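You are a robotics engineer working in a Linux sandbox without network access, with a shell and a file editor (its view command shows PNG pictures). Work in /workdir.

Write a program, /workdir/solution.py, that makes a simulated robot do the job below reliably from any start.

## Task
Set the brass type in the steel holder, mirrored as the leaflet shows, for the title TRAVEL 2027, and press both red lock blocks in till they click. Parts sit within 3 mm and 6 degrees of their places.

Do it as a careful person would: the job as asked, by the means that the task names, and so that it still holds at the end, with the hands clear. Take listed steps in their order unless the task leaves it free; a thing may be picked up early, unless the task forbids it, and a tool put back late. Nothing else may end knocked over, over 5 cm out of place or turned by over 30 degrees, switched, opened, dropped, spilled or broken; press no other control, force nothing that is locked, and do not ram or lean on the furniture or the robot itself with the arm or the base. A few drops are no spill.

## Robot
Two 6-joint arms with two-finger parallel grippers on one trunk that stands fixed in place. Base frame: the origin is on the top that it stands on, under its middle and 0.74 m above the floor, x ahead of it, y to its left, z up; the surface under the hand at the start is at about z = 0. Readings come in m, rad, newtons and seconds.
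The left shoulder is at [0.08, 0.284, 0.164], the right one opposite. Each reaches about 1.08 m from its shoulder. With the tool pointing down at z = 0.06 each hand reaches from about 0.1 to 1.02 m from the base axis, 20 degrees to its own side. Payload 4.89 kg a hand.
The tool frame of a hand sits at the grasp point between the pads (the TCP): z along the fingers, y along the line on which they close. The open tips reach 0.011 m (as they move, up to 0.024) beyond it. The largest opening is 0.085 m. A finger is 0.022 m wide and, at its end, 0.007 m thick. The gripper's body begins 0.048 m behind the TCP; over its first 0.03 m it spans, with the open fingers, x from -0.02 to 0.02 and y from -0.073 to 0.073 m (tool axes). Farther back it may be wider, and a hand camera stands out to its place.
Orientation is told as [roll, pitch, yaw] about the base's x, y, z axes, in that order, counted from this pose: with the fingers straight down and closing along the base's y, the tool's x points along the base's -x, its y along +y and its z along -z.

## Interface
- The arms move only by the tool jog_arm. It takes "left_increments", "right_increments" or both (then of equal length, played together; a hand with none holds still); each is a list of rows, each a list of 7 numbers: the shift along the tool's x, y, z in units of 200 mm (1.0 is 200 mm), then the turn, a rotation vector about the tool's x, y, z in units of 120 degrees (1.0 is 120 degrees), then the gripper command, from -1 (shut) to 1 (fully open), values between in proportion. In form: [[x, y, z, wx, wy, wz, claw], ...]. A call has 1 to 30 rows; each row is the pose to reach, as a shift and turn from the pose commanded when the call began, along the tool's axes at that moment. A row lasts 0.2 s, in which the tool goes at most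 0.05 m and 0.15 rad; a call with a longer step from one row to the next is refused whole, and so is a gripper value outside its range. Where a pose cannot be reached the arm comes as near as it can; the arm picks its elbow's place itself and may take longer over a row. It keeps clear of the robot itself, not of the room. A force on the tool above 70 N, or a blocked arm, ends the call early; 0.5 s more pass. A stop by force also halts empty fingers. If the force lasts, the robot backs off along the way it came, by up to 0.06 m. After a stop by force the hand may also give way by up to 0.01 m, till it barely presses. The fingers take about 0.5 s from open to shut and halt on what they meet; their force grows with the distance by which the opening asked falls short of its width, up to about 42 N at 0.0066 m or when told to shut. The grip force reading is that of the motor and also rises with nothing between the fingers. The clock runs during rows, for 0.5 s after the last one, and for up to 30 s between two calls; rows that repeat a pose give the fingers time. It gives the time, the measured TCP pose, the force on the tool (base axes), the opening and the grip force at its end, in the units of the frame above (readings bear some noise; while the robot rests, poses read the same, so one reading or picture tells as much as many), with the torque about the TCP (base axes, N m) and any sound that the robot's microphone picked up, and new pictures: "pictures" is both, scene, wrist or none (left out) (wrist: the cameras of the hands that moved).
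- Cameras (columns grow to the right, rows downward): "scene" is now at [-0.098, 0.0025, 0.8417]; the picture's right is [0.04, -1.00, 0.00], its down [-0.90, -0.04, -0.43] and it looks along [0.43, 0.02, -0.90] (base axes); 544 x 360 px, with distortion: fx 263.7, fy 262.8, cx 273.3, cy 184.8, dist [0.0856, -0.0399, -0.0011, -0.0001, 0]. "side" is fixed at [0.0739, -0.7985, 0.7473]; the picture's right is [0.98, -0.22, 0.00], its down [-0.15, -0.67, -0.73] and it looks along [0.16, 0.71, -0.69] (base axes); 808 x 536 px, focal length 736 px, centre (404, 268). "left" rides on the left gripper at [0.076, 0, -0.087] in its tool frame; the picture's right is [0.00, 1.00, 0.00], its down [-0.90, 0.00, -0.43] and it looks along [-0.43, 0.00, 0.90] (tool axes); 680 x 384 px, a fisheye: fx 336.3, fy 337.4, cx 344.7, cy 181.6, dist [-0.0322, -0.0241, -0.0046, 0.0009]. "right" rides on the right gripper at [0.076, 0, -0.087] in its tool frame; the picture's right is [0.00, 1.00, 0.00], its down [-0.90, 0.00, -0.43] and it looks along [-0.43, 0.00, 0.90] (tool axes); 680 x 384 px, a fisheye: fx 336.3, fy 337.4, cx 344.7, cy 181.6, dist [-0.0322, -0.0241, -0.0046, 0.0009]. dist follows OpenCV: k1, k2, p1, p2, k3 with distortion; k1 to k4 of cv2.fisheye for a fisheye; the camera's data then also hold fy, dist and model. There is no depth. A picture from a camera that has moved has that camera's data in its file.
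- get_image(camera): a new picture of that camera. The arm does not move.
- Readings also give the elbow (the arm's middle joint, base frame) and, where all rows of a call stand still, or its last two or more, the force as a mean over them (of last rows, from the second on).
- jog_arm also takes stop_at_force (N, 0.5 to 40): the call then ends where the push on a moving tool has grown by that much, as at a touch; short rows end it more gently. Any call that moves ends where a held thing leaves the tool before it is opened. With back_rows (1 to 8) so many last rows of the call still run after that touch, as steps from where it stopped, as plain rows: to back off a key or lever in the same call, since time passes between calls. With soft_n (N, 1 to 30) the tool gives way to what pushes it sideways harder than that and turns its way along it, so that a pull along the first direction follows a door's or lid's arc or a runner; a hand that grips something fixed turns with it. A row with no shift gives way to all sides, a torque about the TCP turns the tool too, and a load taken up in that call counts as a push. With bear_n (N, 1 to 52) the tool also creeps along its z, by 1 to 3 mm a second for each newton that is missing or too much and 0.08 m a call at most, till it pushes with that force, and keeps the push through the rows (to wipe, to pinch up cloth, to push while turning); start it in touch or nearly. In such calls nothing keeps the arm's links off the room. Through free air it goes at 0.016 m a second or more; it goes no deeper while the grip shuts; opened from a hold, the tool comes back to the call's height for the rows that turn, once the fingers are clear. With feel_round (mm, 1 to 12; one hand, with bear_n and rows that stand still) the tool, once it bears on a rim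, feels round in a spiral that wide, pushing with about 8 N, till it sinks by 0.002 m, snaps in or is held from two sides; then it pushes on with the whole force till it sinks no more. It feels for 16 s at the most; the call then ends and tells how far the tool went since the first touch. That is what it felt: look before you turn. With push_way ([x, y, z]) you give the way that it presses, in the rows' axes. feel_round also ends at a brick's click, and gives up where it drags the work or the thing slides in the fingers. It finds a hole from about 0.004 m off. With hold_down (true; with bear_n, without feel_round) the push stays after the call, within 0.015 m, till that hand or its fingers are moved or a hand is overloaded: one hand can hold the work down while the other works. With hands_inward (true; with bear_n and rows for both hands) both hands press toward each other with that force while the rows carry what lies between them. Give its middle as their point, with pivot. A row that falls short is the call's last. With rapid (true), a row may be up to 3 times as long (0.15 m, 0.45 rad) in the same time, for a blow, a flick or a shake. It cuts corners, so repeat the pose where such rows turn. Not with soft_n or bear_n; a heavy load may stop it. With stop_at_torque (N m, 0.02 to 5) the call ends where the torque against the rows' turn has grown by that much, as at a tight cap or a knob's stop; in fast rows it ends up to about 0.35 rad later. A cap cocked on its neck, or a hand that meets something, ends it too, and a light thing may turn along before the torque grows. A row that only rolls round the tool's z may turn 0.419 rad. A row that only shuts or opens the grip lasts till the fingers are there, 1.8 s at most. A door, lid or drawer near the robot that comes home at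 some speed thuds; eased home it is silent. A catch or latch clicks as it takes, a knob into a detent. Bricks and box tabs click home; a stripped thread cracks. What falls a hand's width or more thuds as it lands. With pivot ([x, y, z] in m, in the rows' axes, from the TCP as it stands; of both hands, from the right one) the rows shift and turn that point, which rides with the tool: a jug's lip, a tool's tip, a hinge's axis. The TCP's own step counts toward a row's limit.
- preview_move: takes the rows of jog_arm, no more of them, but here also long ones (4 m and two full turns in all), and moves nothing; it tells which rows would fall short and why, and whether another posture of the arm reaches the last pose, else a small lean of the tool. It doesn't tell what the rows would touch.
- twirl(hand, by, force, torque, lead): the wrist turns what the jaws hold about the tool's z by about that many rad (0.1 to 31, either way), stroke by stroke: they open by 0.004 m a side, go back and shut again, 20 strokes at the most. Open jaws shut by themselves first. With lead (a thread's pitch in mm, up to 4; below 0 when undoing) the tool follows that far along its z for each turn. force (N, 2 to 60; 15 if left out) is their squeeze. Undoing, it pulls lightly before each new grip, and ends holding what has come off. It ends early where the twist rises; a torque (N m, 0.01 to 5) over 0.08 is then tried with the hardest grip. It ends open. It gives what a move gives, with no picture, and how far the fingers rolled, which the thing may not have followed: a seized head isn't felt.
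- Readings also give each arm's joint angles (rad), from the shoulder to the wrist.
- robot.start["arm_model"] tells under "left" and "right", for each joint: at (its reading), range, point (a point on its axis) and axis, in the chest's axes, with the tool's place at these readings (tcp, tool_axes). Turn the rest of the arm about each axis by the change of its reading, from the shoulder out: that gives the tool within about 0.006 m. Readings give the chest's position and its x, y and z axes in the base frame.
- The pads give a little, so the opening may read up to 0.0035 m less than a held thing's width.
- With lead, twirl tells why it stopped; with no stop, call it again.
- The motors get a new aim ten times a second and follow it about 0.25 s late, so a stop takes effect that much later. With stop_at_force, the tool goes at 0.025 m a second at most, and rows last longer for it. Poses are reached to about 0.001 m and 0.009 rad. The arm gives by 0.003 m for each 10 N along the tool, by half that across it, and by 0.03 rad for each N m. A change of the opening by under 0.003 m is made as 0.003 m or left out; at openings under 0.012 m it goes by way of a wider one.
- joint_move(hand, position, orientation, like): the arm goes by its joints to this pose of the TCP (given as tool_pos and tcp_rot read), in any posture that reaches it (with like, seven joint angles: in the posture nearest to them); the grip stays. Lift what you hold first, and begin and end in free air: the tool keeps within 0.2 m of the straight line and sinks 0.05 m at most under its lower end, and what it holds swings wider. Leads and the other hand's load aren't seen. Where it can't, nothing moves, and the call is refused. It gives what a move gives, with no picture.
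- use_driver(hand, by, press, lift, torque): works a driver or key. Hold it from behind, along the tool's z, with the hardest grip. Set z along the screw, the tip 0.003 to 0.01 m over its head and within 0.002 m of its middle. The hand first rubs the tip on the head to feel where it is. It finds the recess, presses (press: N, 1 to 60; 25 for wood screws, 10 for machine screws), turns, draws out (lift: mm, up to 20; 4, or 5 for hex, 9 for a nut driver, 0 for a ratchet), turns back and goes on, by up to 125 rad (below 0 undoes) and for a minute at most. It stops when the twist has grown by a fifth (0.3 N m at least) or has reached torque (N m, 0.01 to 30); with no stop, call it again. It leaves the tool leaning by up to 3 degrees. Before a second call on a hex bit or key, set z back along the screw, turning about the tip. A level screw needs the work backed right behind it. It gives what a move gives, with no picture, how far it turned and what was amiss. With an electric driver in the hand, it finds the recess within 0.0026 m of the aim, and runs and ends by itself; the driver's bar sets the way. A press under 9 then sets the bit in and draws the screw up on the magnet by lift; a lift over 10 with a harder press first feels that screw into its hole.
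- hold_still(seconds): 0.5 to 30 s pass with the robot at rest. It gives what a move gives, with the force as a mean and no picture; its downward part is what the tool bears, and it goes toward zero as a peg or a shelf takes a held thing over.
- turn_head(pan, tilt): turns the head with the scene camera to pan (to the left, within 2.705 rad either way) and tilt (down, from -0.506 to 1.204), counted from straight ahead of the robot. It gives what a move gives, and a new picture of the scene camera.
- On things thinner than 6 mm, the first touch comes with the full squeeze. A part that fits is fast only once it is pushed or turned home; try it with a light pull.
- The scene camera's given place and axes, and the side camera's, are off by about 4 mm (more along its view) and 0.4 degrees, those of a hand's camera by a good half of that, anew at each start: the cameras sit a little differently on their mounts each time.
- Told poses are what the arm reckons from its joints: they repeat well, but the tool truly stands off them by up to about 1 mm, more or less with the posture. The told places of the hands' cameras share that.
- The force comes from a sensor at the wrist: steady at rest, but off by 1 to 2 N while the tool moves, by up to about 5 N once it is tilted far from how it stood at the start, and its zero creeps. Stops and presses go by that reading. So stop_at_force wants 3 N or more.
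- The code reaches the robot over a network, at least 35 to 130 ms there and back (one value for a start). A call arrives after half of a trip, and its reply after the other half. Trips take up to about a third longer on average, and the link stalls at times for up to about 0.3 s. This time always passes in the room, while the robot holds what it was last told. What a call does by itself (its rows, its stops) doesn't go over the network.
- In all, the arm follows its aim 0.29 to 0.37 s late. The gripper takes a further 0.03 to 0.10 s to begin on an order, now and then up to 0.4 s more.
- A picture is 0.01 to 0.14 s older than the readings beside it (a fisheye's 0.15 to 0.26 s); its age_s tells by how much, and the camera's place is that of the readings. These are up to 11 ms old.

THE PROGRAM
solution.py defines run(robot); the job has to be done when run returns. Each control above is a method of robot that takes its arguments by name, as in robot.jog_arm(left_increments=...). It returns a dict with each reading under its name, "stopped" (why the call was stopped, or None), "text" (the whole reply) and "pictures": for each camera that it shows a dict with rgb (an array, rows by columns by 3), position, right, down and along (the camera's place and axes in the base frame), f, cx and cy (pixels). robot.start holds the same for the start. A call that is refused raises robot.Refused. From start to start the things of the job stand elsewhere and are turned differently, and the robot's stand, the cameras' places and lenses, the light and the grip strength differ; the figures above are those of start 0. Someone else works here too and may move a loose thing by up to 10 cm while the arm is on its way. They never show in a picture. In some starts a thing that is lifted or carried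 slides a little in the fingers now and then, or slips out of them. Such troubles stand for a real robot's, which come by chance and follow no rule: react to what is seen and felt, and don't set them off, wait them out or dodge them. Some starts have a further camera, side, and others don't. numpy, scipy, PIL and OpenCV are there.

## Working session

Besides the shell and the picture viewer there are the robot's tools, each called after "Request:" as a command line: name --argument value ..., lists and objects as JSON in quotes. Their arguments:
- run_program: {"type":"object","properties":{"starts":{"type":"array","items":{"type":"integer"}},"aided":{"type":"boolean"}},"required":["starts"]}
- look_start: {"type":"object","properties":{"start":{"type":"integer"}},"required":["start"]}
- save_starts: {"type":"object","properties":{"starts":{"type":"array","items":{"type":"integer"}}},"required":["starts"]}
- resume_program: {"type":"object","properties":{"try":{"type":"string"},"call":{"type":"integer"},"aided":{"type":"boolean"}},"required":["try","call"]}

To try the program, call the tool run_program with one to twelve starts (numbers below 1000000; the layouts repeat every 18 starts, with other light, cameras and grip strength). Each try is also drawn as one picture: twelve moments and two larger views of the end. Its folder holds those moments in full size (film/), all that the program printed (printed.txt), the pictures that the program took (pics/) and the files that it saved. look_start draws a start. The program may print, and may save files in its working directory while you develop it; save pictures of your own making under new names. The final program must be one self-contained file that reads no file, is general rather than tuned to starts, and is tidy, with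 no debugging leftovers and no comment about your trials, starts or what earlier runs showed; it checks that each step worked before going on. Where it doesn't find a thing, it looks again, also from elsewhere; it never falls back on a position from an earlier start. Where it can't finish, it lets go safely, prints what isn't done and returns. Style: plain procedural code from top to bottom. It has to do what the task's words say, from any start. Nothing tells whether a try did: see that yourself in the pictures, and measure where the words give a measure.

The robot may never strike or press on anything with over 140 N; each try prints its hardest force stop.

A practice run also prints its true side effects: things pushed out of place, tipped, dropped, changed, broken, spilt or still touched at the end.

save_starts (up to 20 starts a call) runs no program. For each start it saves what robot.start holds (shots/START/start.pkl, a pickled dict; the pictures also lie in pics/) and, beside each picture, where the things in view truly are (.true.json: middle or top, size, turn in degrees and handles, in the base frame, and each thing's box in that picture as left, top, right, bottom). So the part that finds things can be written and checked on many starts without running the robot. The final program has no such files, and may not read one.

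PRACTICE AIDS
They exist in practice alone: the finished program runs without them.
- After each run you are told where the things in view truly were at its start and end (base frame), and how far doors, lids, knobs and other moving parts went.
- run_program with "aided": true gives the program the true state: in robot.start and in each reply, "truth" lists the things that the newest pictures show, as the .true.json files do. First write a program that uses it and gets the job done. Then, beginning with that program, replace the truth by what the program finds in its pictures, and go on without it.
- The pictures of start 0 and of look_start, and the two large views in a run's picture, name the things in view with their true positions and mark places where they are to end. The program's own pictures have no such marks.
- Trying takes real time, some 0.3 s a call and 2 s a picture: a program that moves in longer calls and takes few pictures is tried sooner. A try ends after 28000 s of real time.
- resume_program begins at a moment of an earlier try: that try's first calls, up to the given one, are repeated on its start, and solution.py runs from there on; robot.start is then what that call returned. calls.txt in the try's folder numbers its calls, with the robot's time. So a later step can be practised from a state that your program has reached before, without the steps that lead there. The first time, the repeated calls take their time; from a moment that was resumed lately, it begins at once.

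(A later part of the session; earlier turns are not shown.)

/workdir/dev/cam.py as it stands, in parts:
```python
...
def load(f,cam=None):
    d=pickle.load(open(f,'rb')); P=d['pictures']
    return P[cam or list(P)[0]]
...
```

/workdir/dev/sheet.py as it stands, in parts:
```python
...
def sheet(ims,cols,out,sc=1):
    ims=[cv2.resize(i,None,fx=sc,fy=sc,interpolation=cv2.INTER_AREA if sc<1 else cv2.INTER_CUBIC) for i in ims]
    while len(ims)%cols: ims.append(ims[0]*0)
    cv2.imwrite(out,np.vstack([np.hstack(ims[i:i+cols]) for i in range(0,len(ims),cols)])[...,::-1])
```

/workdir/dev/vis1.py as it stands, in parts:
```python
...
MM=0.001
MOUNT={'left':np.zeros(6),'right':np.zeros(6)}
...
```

```bash
cd /workdir; ls; ls dev; wc -l dev/*.py solution.py; cat dev/base1.py
```

```text
dev
pics
runs
shots
solution.py
start0
summ.py
base0.py
base1.py
cam.py
mounts.pkl
q0.npy
sheet.py
show.py
t1.py
t2.py
t3.py
vis1.py
   28 dev/base0.py
   69 dev/base1.py
   27 dev/cam.py
    5 dev/sheet.py
   12 dev/show.py
    7 dev/t1.py
   57 dev/t2.py
   20 dev/t3.py
  106 dev/vis1.py
  110 solution.py
  441 total
import numpy as np, cv2, pickle, os, sys, time
from scipy.spatial.transform import Rotation as Rot
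DOWN=np.diag([-1.,1.,-1.])
SIDE={'left':1,'right':-1}
S={}
def wrap(a): return (a+np.pi)%(2*np.pi)-np.pi
def Rz(a): return Rot.from_euler('z',a).as_matrix()
def Ry(a): return Rot.from_euler('y',a).as_matrix()
def att(yaw,pitch=0.): return Rz(yaw)@Ry(pitch)@DOWN
def note(r):
    S['r']={**S.get('r',{}),**r}; return r
def pose(h):
    r=S['r']; return np.array(r[h+'_tool_pos']),Rot.from_euler('xyz',r[h+'_tcp_rot']).as_matrix()@DOWN
def base(h): return np.array([0.06,0.42*SIDE[h],0])
def pan(h,p):
    d=p-base(h); rho=np.hypot(d[0],d[1])
    return np.arctan2(d[1],d[0])+SIDE[h]*np.arcsin(min(1,0.134/rho))
def begin(robot):
    S['robot']=robot; note(robot.start)
    for h in SIDE:
        p,R=pose(h); q=S['r'][h+'_joint angles']
        S[h]=dict(p=p,R=R,g=0.085,yaw=-SIDE[h]*q[0]+SIDE[h]*q[6],pitch=0.)
def rows_of(h,poses):
    a=S[h]
    return [[float(v) for v in [*(a['R'].T@(p-a['p'])/0.2),*(Rot.from_matrix(a['R'].T@R).as_rotvec()/np.radians(120)),a['g']/0.085*2-1]] for p,R in poses]
def play(h,poses,pic=False,**kw):
    a=S[h]
    if pic: poses=poses+[poses[-1]]*2
    while poses:
        part,poses=poses[:18],poses[18:]
        if pic and not poses: kw['pictures']='wrist'
        r=note(S['robot'].jog_arm(**{h+'_increments':rows_of(h,part)},**kw))
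        a['p'],a['R']=part[-1]
        p,R=pose(h)
        if r['stopped'] or np.linalg.norm(p-a['p'])>0.003:
            print('STOP',h,r['stopped'],np.round(p-a['p'],4),[l for l in r['text'].split('\n')[19:]])
            a['p']=p
            break
    return r
def line(h,p,yaw,pitch=0.,step=0.04):
    a=S[h]; p=np.array(p,float)
    f=pan(h,p-0.242*att(yaw,pitch)[:,2]); yaw=f+wrap(yaw-f)
    n=max(1,int(np.ceil(max(np.linalg.norm(p-a['p'])/step,np.hypot(yaw-a['yaw'],pitch-a['pitch'])/0.14))))
    out=[(a['p']+(p-a['p'])*t,att(a['yaw']+(yaw-a['yaw'])*t,a['pitch']+(pitch-a['pitch'])*t)) for t in np.arange(1,n+1)/n]
    return out,yaw
def go(h,p,yaw,pitch=0.,g=None,step=0.04,**kw):
    a=S[h]
    if g is not None: a['g']=g
    out,yaw=line(h,p,yaw,pitch,step)
    a['yaw'],a['pitch']=yaw,pitch
    return play(h,out,**kw)
def polar(h,f,r,z):
    return base(h)+[r*np.cos(f)+SIDE[h]*0.134*np.sin(f),r*np.sin(f)-SIDE[h]*0.134*np.cos(f),z]
def swing(h,f1,r1,z1,roll1=0.):
    a=S[h]; f0=-SIDE[h]*S['r'][h+'_joint angles'][0]; f0+=wrap(pan(h,a['p'])-f0)
    r0=np.sqrt(np.sum((a['p']-base(h))[:2]**2)-0.134**2); z0=a['p'][2]; w0=a['yaw']-f0
    n=max(1,int(np.ceil(max(np.linalg.norm([(f1-f0)*np.hypot(max(r0,r1),.134),r1-r0,z1-z0])/0.044,abs(f1+roll1-a['yaw'])/0.14))))
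    out=[(polar(h,f0+(f1-f0)*t,r0+(r1-r0)*t,z0+(z1-z0)*t),att(f0+w0+(f1+roll1-f0-w0)*t)) for t in np.arange(1,n+1)/n]
    a['yaw']=f1+roll1
    return play(h,out)
def park(h):
    a=S[h]
    go(h,[a['p'][0],a['p'][1],max(0.36,a['p'][2])],a['yaw'])
    swing(h,pan(h,a['p']),0.35,0.5)
    swing(h,SIDE[h]*2.88,0.35,0.5)
def unpark(h):
    swing(h,-SIDE[h]*0.7,0.35,0.5)
def save(name):
    pickle.dump(S['r'],open(name+'.pkl','wb'))
```

```bash
cd /workdir; cat dev/vis1.py; cat dev/t3.py; cat dev/sheet.py; nproc; free -g
```

```text
import numpy as np, cv2, pickle
from scipy.spatial.transform import Rotation as Rot
from scipy.optimize import least_squares, minimize
MM=0.001
MOUNT={'left':np.zeros(6),'right':np.zeros(6)}
def Rz(a):
    c,s=np.cos(a),np.sin(a); return np.array([[c,-s,0],[s,c,0],[0,0,1.]])
def make_view(pic,hand,opening=0.085):
    rgb=pic['rgb'].astype(np.float32)
    r,g,b=cv2.split(cv2.GaussianBlur(rgb,(0,0),0.6)+6)
    return dict(pic=pic,hand=hand,opening=opening,light=np.log((r+g+b)/3),glow=np.sqrt(rgb[...,0]+rgb[...,1]),
        red=(r-g)/(r+g),redlin=r-g,brass=np.log(g/b))
def camera(v,m=None):
    m=MOUNT[v['hand']] if m is None else m
    p=v['pic']; A=np.array([p['right'],p['down'],p['along']]).T
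    return p['position']+A@m[:3],A@Rot.from_rotvec(m[3:]).as_matrix()
def project(v,X,m=None):
    pos,R=camera(v,m); p=v['pic']
    c=(X-pos)@R
    r=np.hypot(c[...,0],c[...,1])+1e-12
    th=np.arctan2(r,c[...,2]); t2=th*th; k=p['dist']
    td=th*(1+t2*(k[0]+t2*(k[1]+t2*(k[2]+t2*k[3]))))/r
    return np.stack([p['cx']+p['f']*td*c[...,0],p['cy']+p['fy']*td*c[...,1]],-1)
def onplane(v,uv,z,m=None):
    pos,R=camera(v,m); p=v['pic']
    x=(uv[...,0]-p['cx'])/p['f'];y=(uv[...,1]-p['cy'])/p['fy']
    td=np.hypot(x,y)+1e-12; th=td; k=p['dist']
    for _ in range(8):
        t2=th*th; th=td/(1+t2*(k[0]+t2*(k[1]+t2*(k[2]+t2*k[3]))))
    d=np.stack([np.sin(th)*x/td,np.sin(th)*y/td,np.cos(th)],-1)@R.T
    return pos+d*((z-pos[2])/d[...,2])[...,None]
def sample(v,ch,uv):
    uv=uv.astype(np.float32); im=v[ch] if ch!='rgb' else v['pic']['rgb']
    if uv.ndim==2: return cv2.remap(im,uv[None,:,0],uv[None,:,1],cv2.INTER_CUBIC,borderMode=cv2.BORDER_REPLICATE)[0]
    return cv2.remap(im,uv[...,0],uv[...,1],cv2.INTER_CUBIC,borderMode=cv2.BORDER_REPLICATE)
def visible(v,uv):
    u,w=uv[...,0]-v['pic']['cx'],uv[...,1]
    return (np.hypot(u,w-182)<320)&(w>2)&((w<226)|((abs(u)<v['opening']*1150)&(w<330)))
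def plane(c,yaw,w,h,res):
    U,V=np.meshgrid((np.arange(round(w/res))-round(w/res)/2+.5)*res,-(np.arange(round(h/res))-round(h/res)/2+.5)*res)
    return np.stack([U,V,U*0],-1)@Rz(yaw).T+c
TOP=0.028
def holder_edges():
    E=[]
    def box(xa,xb,ya,yb,kind,nx,ny,m):
        for t in np.linspace(m,1-m,nx):
            E.extend([[xa+(xb-xa)*t,ya,0,-1,kind],[xa+(xb-xa)*t,yb,0,1,kind]])
        for t in np.linspace(.2,.8,ny):
            E.extend([[xa,ya+(yb-ya)*t,-1,0,kind],[xb,ya+(yb-ya)*t,1,0,kind]])
    box(-78,78,-47,47,0,14,8,.06)
    for y in (-22,22):
        box(-66,66,y-13,y+13,1,12,4,.08)
        box(-76,-69,y-9,y+9,2,4,6,.3)
    E=np.array(E,float); k=E[:,4]
    return np.c_[E[:,:2]*MM,TOP+(k==2)*0.0003],np.c_[E[:,2:4],k*0],k
HX,HN,HK=holder_edges()
def edge_hits(v,q,rng):
    X=HX@Rz(q[2]).T+[q[0],q[1],0]; N=HN@Rz(q[2]).T
    s=np.arange(-rng,rng+1e-6,0.0001)
    uv=project(v,X[:,None]+N[:,None]*s[None,:,None])
    ok=visible(v,uv).all(1)
    g=np.where(HK[:,None]==2,sample(v,'redlin',uv)/-100,sample(v,'light',uv))
    d=np.gradient(cv2.GaussianBlur(g,(0,0),sigmaX=2,sigmaY=0.01),0.1,axis=1)
    d=np.where(HK[:,None]==0,abs(d),d)
    i=d.argmax(1)
    ok&=(HK!=1)|(((camera(v)[0]-X)*N).sum(1)<-0.012)
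    hit=ok&(d.max(1)>0.06)&(i>1)&(i<len(s)-2)
    return ok,hit,uv[np.arange(len(X)),i]
def fit_holder(views,q,ranges,mount=None):
    q=np.array(q,float)
    for rng in ranges:
        obs=[edge_hits(v,q,rng) for v in views]
        def res(x):
            m=x[3:] if mount else None
            X=HX@Rz(x[2]).T+[x[0],x[1],0]; N=HN@Rz(x[2]).T
            out=[((onplane(v,uv[hit],X[hit,2],m)-X[hit])*N[hit]).sum(1)/MM for v,(ok,hit,uv) in zip(views,obs)]
            return np.concatenate(out+([m/([0.004]*3+[0.006]*3)*0.3] if mount else [(x-q)*20]))
        f=least_squares(res,np.r_[q,MOUNT[mount]] if mount else q,loss='cauchy' if rng<0.002 else 'soft_l1',f_scale=0.3,x_scale=MM)
        q=f.x[:3]
        if mount: MOUNT[mount]=f.x[3:]
    n=sum(o[0].sum() for o in obs)
    return q,(abs(f.fun)<0.5).sum()/max(n,30),np.median(abs(f.fun))
def red_marks(v):
    n,lab,st,cen=cv2.connectedComponentsWithStats(((v['red']>0.36)&(v['redlin']>30)).astype(np.uint8))
    out=[]
    for i in range(1,n):
        if st[i,4]<25: continue
        uv=np.argwhere(lab==i)[:,::-1].astype(float)
        if not visible(v,uv).all(): continue
        P=onplane(v,uv,TOP)[:,:2]
        ev=np.sqrt(np.maximum(np.linalg.eigvalsh(np.cov(P.T)),0)*12)/MM
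        if 4<ev[0]<10.5 and 14<ev[1]<22: out.append(P.mean(0))
    return out
def find_holder(views):
    best=(0,None)
    for v in views:
        M=red_marks(v)
        for a in M:
            for b in M:
                if abs(np.linalg.norm(a-b)-0.044)<0.004:
                    yaw=np.arctan2(*(a-b)[::-1])-np.pi/2
                    q=np.r_[(a+b)/2+0.0725*Rz(yaw)[:2,0],yaw]
                    q,sc,_=fit_holder([v],q,[.004,.002,.0012])
                    print('   cand',q.round(4),round(sc,2))
                    if sc>best[0]: best=(sc,q)
    return best
from vis1 import *
import sys
from sheet import sheet
out={}
for s in [1,6,9,11,12,13]:
    F=pickle.load(open(f'../runs/009_start{s}/data.pkl','rb'))
    hd=[t for t in F['T'] if 'holder' in t['name']][0]
    y=np.radians(hd['yaw']); c=np.array(hd['centre'])-0.025*np.array([-np.sin(y),np.cos(y),0])
    print(s,'true',c.round(4),round(y,3))
    for h in ['right','left']:
        MOUNT[h]=np.zeros(6)
        V=[make_view(d['pic'],h) for d in F['D'] if d['tag']=='calib' and d['hand']==h]
        sc,q=find_holder(V[:1])
        if q is None: sc,q=find_holder(V[2:3])
        q,sc,med=fit_holder(V,q,[.006,.004,.003,.002,.0012,.001],h)
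        print(h,(q[:2]*1000).round(2),np.degrees(q[2]).round(2),round(sc,2),round(med,2),(MOUNT[h]*1000).round(1))
        for v in V:
            q1,sc,med=fit_holder([v],q,[.0012,.001]); print('      ',((q1-q)*1000).round(2),round(sc,2))
        out[s,h]=MOUNT[h].copy()
pickle.dump(out,open('mounts.pkl','wb'))
import pickle,sys,cv2,numpy as np
def sheet(ims,cols,out,sc=1):
    ims=[cv2.resize(i,None,fx=sc,fy=sc,interpolation=cv2.INTER_AREA if sc<1 else cv2.INTER_CUBIC) for i in ims]
    while len(ims)%cols: ims.append(ims[0]*0)
    cv2.imwrite(out,np.vstack([np.hstack(ims[i:i+cols]) for i in range(0,len(ims),cols)])[...,::-1])
2
               total        used        free      shared  buff/cache   available
Mem:               3           0           3           0           0           3
Swap:              0           0           0
```

```bash
cd /workdir; sed -n 68,110p solution.py; cat runs/009_start1/printed.txt | head -60; python3 - <<'E'
import pickle
F=pickle.load(open('runs/009_start1/data.pkl','rb'))
for t in F['T']: print(t)
print([ (d['tag'],d['hand']) for d in F['D']])
print(F['D'][0]['pic'].keys())
E
```

```text
def save(name):
    pickle.dump(S['r'],open(name+'.pkl','wb'))
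def run(robot):
    begin(robot)
    T={}
    for t in robot.start['truth']: T[(t['name'],tuple(t['centre']))]=t
    T=list(T.values()); print(len(T))
    D=[]
    def shot(h,tag,*a,**k):
        r=go(h,*a,pic=True,**k)
        D.append(dict(tag=tag,hand=h,pic=r['pictures'][h],pose=pose(h),truth=r['truth'],g=S[h]['g']))
    hd=[t for t in T if 'holder' in t['name']][0]
    y=np.radians(hd['yaw']); c=np.array(hd['centre'])-0.025*np.array([-np.sin(y),np.cos(y),0])
    park('left')
    for h in ['right','left']:
        a=S[h]; s=-SIDE[h]
        if h=='right':
            go(h,[a['p'][0],a['p'][1],0.38],a['yaw']); swing(h,0.7,0.35,0.5)
        else: unpark(h)
        go(h,[0.22,0.05*s,0.3],s*np.pi/2)
        for k,yy in enumerate([0.04,0.16,0.28,0.40]):
            shot(h,'survey',[0.22,s*yy,0.135],s*np.pi/2)
        go(h,[0.24,0.2*s,0.13],s*np.pi/2)
        for t in T:
            p=np.array(t['centre'])
            if ('type' in t['name'][-4:] or 'lock' in t['name']) and (p[1]-c[1])*s>0 and (p[2]<0.015 or np.random.rand()<0.3):
                d=p-base('left' if h=='right' else 'right'); d[2]=0; rho=np.linalg.norm(d)
                if rho<0.19:
                    yaw=np.arctan2(-d[1],-d[0]); q=p+d/rho*max(0,0.15-rho)
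                    go(h,[0.25,0.27*s,0.12],yaw)
                else:
                    yaw=np.radians(t['yaw']); q=p
                    if np.cos(yaw-s*1.0)<0: yaw+=np.pi
                    go(h,[0.24,0.2*s,0.13],yaw)
                shot(h,'near',[q[0],q[1],p[2]+0.0115+0.045],yaw,g=0.036)
                go(h,[0.25,0.25*s,0.13],yaw)
        f=pan(h,c)
        for k,(dy,z) in enumerate([(-2.3,0.15),(-0.8,0.085),(0.8,0.15),(2.3,0.085)]):
            yaw=f+dy; back=0.076-(z+0.059)*0.28
            if k==0: go(h,[c[0],c[1],0.15],f)
            shot(h,'calib',[c[0]+back*np.cos(yaw),c[1]+back*np.sin(yaw),z],yaw,g=0.085)
        if h=='right': park(h)
    pickle.dump(dict(D=D,T=T),open('data.pkl','wb'))
16
{'name': 'steel type holder', 'centre': [0.2, -0.09, 0.015], 'size': [0.156, 0.144, 0.029], 'yaw': -79.0, 'tilt': 0, 'foot_top_z': [0.0, 0.029]}
{'name': 'letter t type', 'centre': [0.115, 0.131, 0.009], 'size': [0.018, 0.025, 0.023], 'yaw': -179.0, 'tilt': 90, 'foot_top_z': [0.0, 0.018]}
{'name': 'letter r type', 'centre': [0.221, -0.378, 0.02], 'size': [0.018, 0.025, 0.023], 'yaw': -90.0, 'tilt': 0, 'foot_top_z': [0.008, 0.031]}
{'name': 'letter a type', 'centre': [0.172, 0.165, 0.02], 'size': [0.018, 0.025, 0.023], 'yaw': -91.0, 'tilt': 0, 'foot_top_z': [0.008, 0.031]}
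{'name': 'letter v type', 'centre': [0.259, -0.322, 0.012], 'size': [0.018, 0.025, 0.023], 'yaw': 169.0, 'tilt': 0, 'foot_top_z': [0.0, 0.023]}
{'name': 'letter e type', 'centre': [0.235, 0.216, 0.02], 'size': [0.018, 0.025, 0.023], 'yaw': -91.0, 'tilt': 0, 'foot_top_z': [0.008, 0.031]}
{'name': 'letter l type', 'centre': [0.159, -0.326, 0.02], 'size': [0.018, 0.025, 0.023], 'yaw': -90.0, 'tilt': 0, 'foot_top_z': [0.008, 0.031]}
{'name': 'diamond type', 'centre': [0.221, -0.326, 0.02], 'size': [0.018, 0.025, 0.023], 'yaw': -90.0, 'tilt': 0, 'foot_top_z': [0.008, 0.031]}
{'name': 'figure two type', 'centre': [0.171, 0.113, 0.02], 'size': [0.018, 0.025, 0.023], 'yaw': -91.0, 'tilt': 0, 'foot_top_z': [0.008, 0.031]}
{'name': 'figure nought type', 'centre': [0.162, 0.269, 0.012], 'size': [0.018, 0.025, 0.023], 'yaw': -82.0, 'tilt': 0, 'foot_top_z': [0.0, 0.023]}
{'name': 'figure two type', 'centre': [0.221, -0.222, 0.02], 'size': [0.018, 0.025, 0.023], 'yaw': -90.0, 'tilt': 0, 'foot_top_z': [0.008, 0.031]}
{'name': 'figure seven type', 'centre': [0.159, -0.274, 0.02], 'size': [0.018, 0.025, 0.023], 'yaw': -90.0, 'tilt': 0, 'foot_top_z': [0.008, 0.031]}
{'name': 'diamond type', 'centre': [0.232, 0.06, 0.02], 'size': [0.018, 0.025, 0.023], 'yaw': -91.0, 'tilt': 0, 'foot_top_z': [0.008, 0.031]}
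{'name': 'red lock block', 'centre': [0.173, 0.217, 0.021], 'size': [0.022, 0.025, 0.026], 'yaw': -91.0, 'tilt': 0, 'foot_top_z': [0.008, 0.034]}
{'name': 'red lock block', 'centre': [0.228, -0.43, 0.013], 'size': [0.022, 0.025, 0.026], 'yaw': -17.0, 'tilt': 0, 'foot_top_z': [0.0, 0.026]}
{'name': 'type leaflet', 'centre': [0.439, -0.068, 0.133], 'size': [0.42, 0.193, 0.265], 'yaw': -89.0, 'tilt': 0, 'foot_top_z': [0.0, 0.265]}
[('survey', 'right'), ('survey', 'right'), ('survey', 'right'), ('survey', 'right'), ('near', 'right'), ('near', 'right'), ('calib', 'right'), ('calib', 'right'), ('calib', 'right'), ('calib', 'right'), ('survey', 'left'), ('survey', 'left'), ('survey', 'left'), ('survey', 'left'), ('near', 'left'), ('near', 'left'), ('near', 'left'), ('near', 'left'), ('calib', 'left'), ('calib', 'left'), ('calib', 'left'), ('calib', 'left')]
dict_keys(['position', 'right', 'down', 'along', 'f', 'cx', 'cy', 'fy', 'dist', 'model', 'age_s', 'rgb'])
```

View /workdir/start0/pics/000_scene.png

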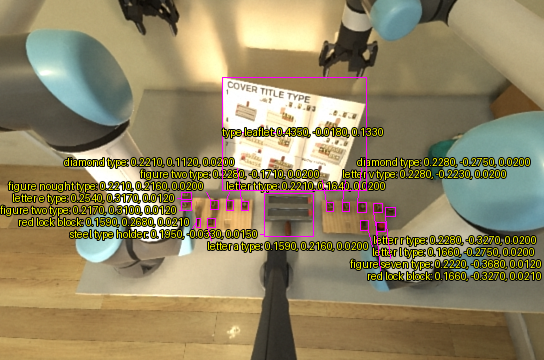

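```bash
cd /workdir/dev; python3 - <<'E'
import pickle
from sheet import sheet
F=pickle.load(open('../runs/009_start1/data.pkl','rb'))
sheet([d['pic']['rgb'] for d in F['D'] if d['tag']=='survey'],2,'/tmp/a.png')
sheet([d['pic']['rgb'] for d in F['D'] if d['tag']!='survey'][:8],2,'/tmp/b.png')
E
```

```text
(no output)
```

View /tmp/a.png

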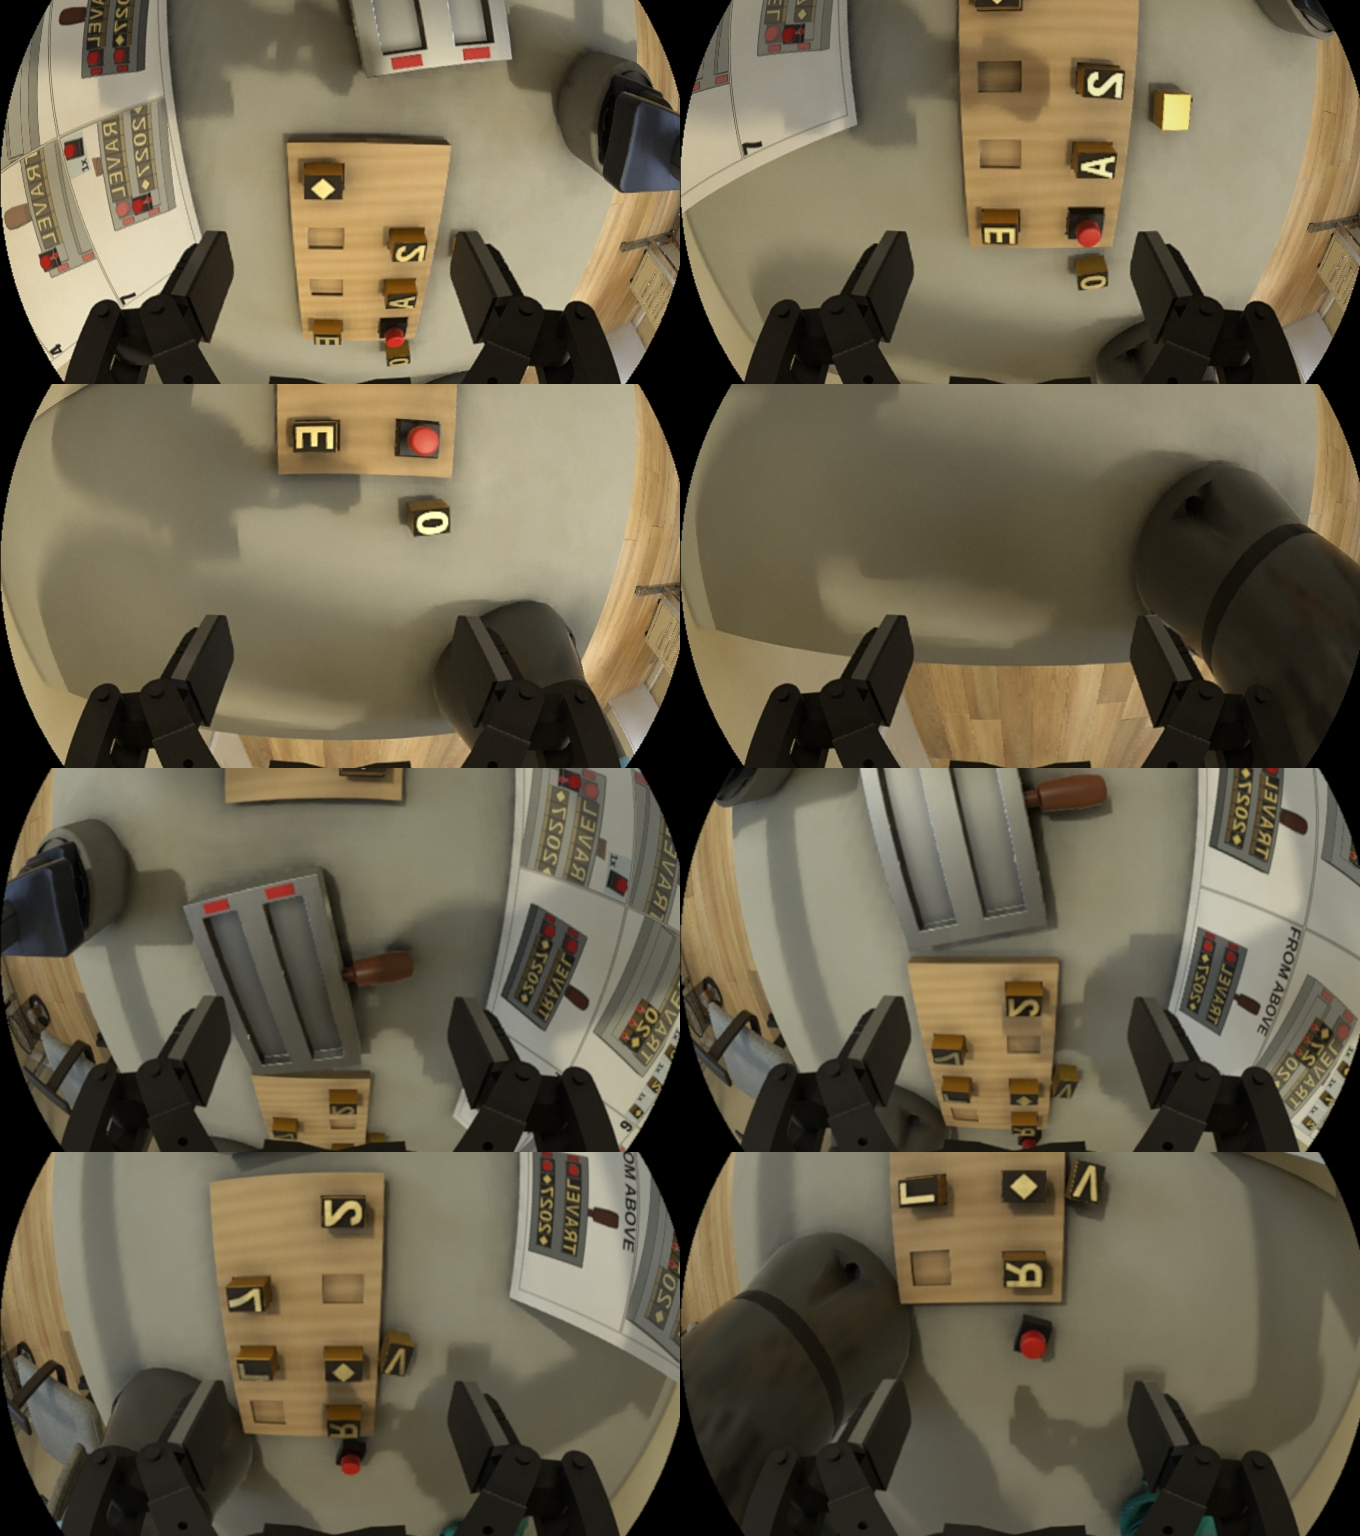

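View /tmp/b.png

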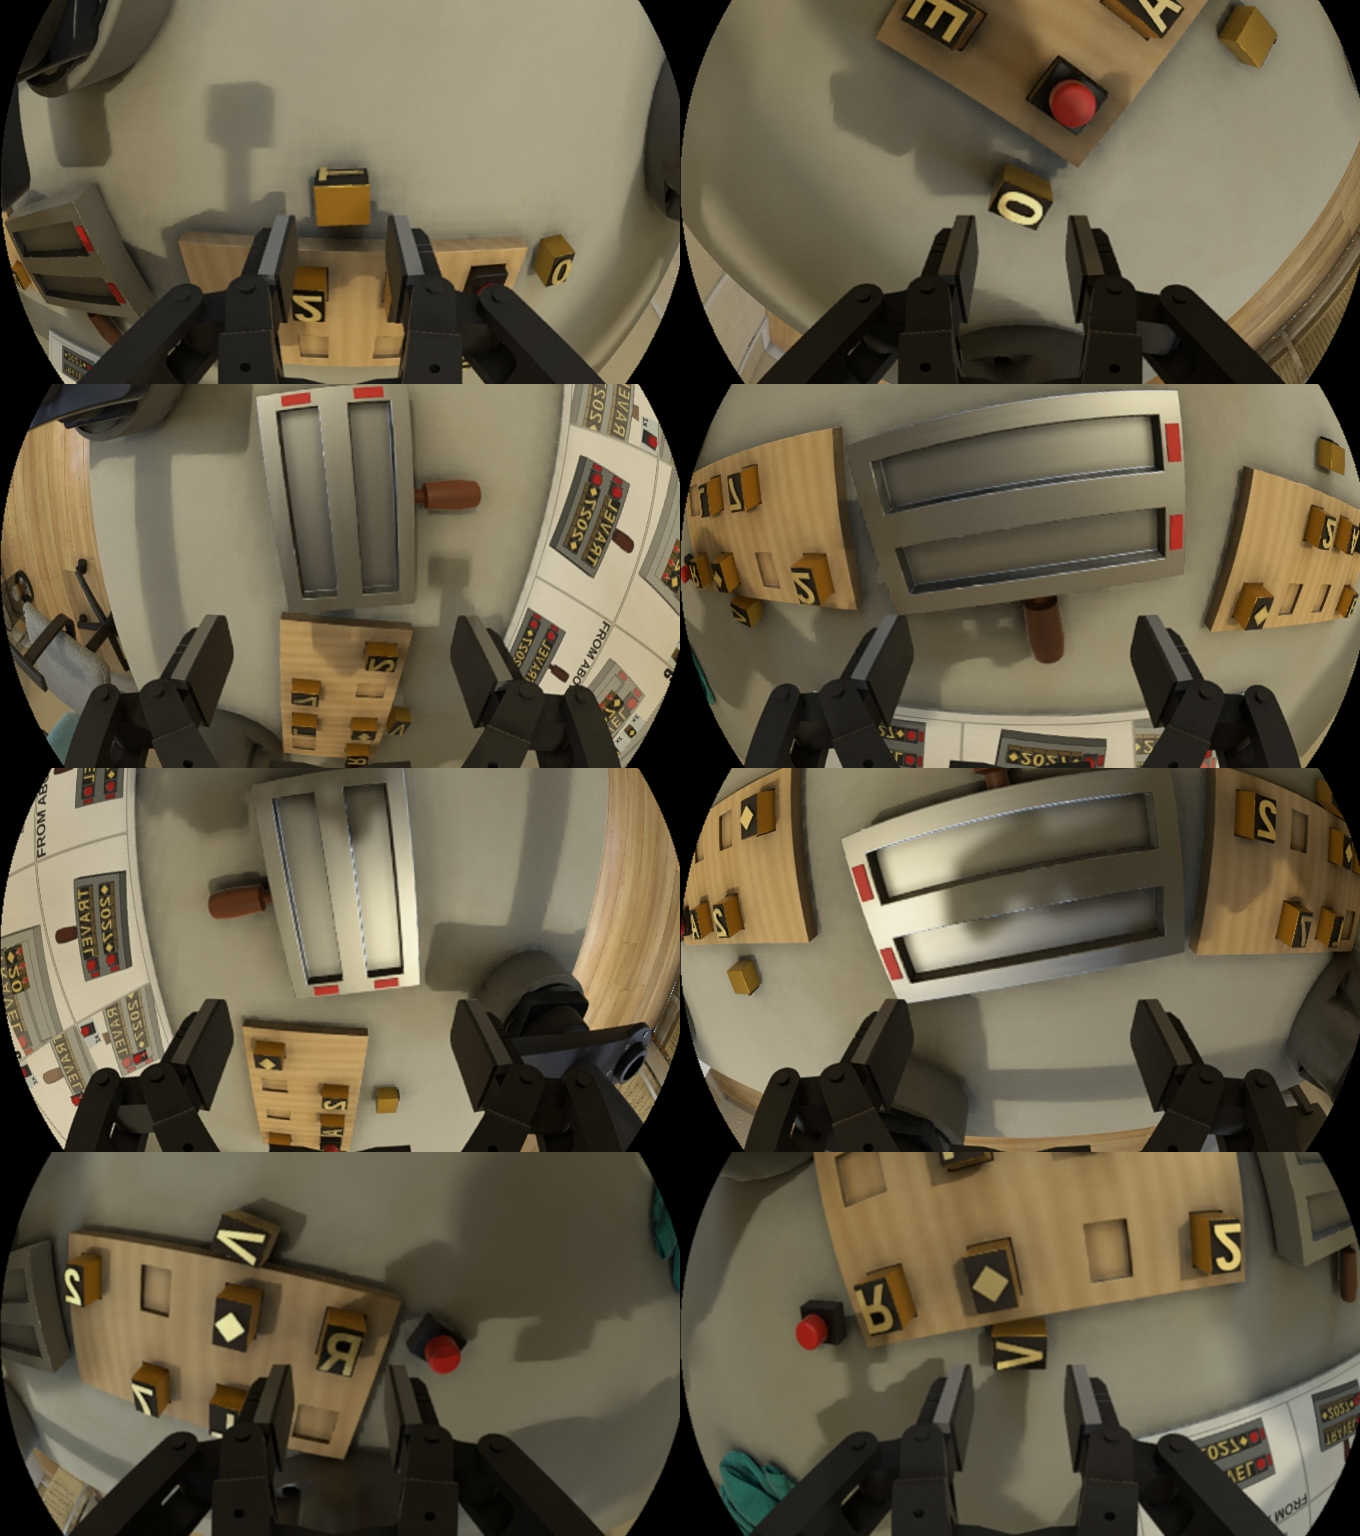

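```bash
cd /workdir/dev; sed -i 's|m/(\[0.004\]\*3+\[0.006\]\*3)\*0.3\]|m/[.003,.003,.004,.004,.004,.001]*0.5]|' vis1.py && python3 - <<'E'
import re
s=open('vis1.py').read()
# keep the prior quadratic: robustify by hand
s=s.replace("""            return np.concatenate(out+([m/[.003,.003,.004,.004,.004,.001]*0.5] if mount else [(x-q)*20]))
        f=least_squares(res,np.r_[q,MOUNT[mount]] if mount else q,loss='cauchy' if rng<0.002 else 'soft_l1',f_scale=0.3,x_scale=MM)""",
"""            e=np.concatenate(out); k=max(0.3,rng/MM/4)
            return np.r_[np.sign(e)*k*np.sqrt(np.log1p((e/k)**2)),m/[.003,.003,.004,.004,.004,.0005]*1.0 if mount else (x-q)*20]
        f=least_squares(res,np.r_[q,MOUNT[mount]] if mount else q,x_scale=MM)""")
s=s.replace("(abs(f.fun)<0.5).sum()/max(n,30)","(abs(f.fun)<0.35).sum()/max(n,90)")
s=s.replace("                    print('   cand',q.round(4),round(sc,2))\n","")
open('vis1.py','w').write(s)
E
python3 t3.py | grep -v '^   '
```

```text
1 true [ 0.1755 -0.0948  0.015 ] -1.379
right [175.29 -93.69] -78.88 0.93 0.12 [ 1.3 -0.2 -1.1 -4.   0.3  0. ]
left [176.56 -93.74] -78.84 0.9 0.19 [ 2.8  0.9 -1.  -3.5 -1.4 -0. ]
6 true [0.167 0.066 0.015] -1.571
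right [167.    66.57] -90.21 0.9 0.19 [-0.  -0.8 -1.9  1.2  3.7  0. ]
left [168.19  65.04] -90.54 0.83 0.23 [ 1.9 -0.5 -0.4  0.2  2.8  0. ]
9 true [0.204  0.0111 0.015 ] -1.536
right [204.44  10.77] -87.74 0.94 0.18 [ 0.6  2.1 -2.7 -2.4  3.  -0. ]
left [205.21   9.7 ] -87.79 0.87 0.2 [ 0.8 -1.8 -0.  -0.7  0.7 -0. ]
11 true [0.167 0.024 0.015] -1.571
right [167.11  23.88] -89.98 0.94 0.18 [-1.8  0.8 -3.1 -2.3  2.8 -0. ]
left [165.5   24.55] -90.02 0.9 0.21 [-1.4 -1.8 -0.4 -2.1  0.6 -0. ]
12 true [0.2507 0.0239 0.015 ] 1.728
right [250.71  24.56] -260.74 0.89 0.18 [-1.7 -0.6  2.7 -5.7  3.3 -0. ]
left [251.72  23.56] -260.62 0.89 0.19 [ 1.6 -0.9 -3.8 -1.6 -1.1 -0. ]
13 true [ 0.1764 -0.1045  0.015 ] -0.349
right [ 177.5  -104.24] -20.07 0.9 0.18 [-1.  -1.7  0.4 -0.3  0.3  0. ]
left [ 177.3  -105.85] -20.3 0.91 0.17 [-1.   1.9 -3.4 -1.3  3.  -0. ]
```

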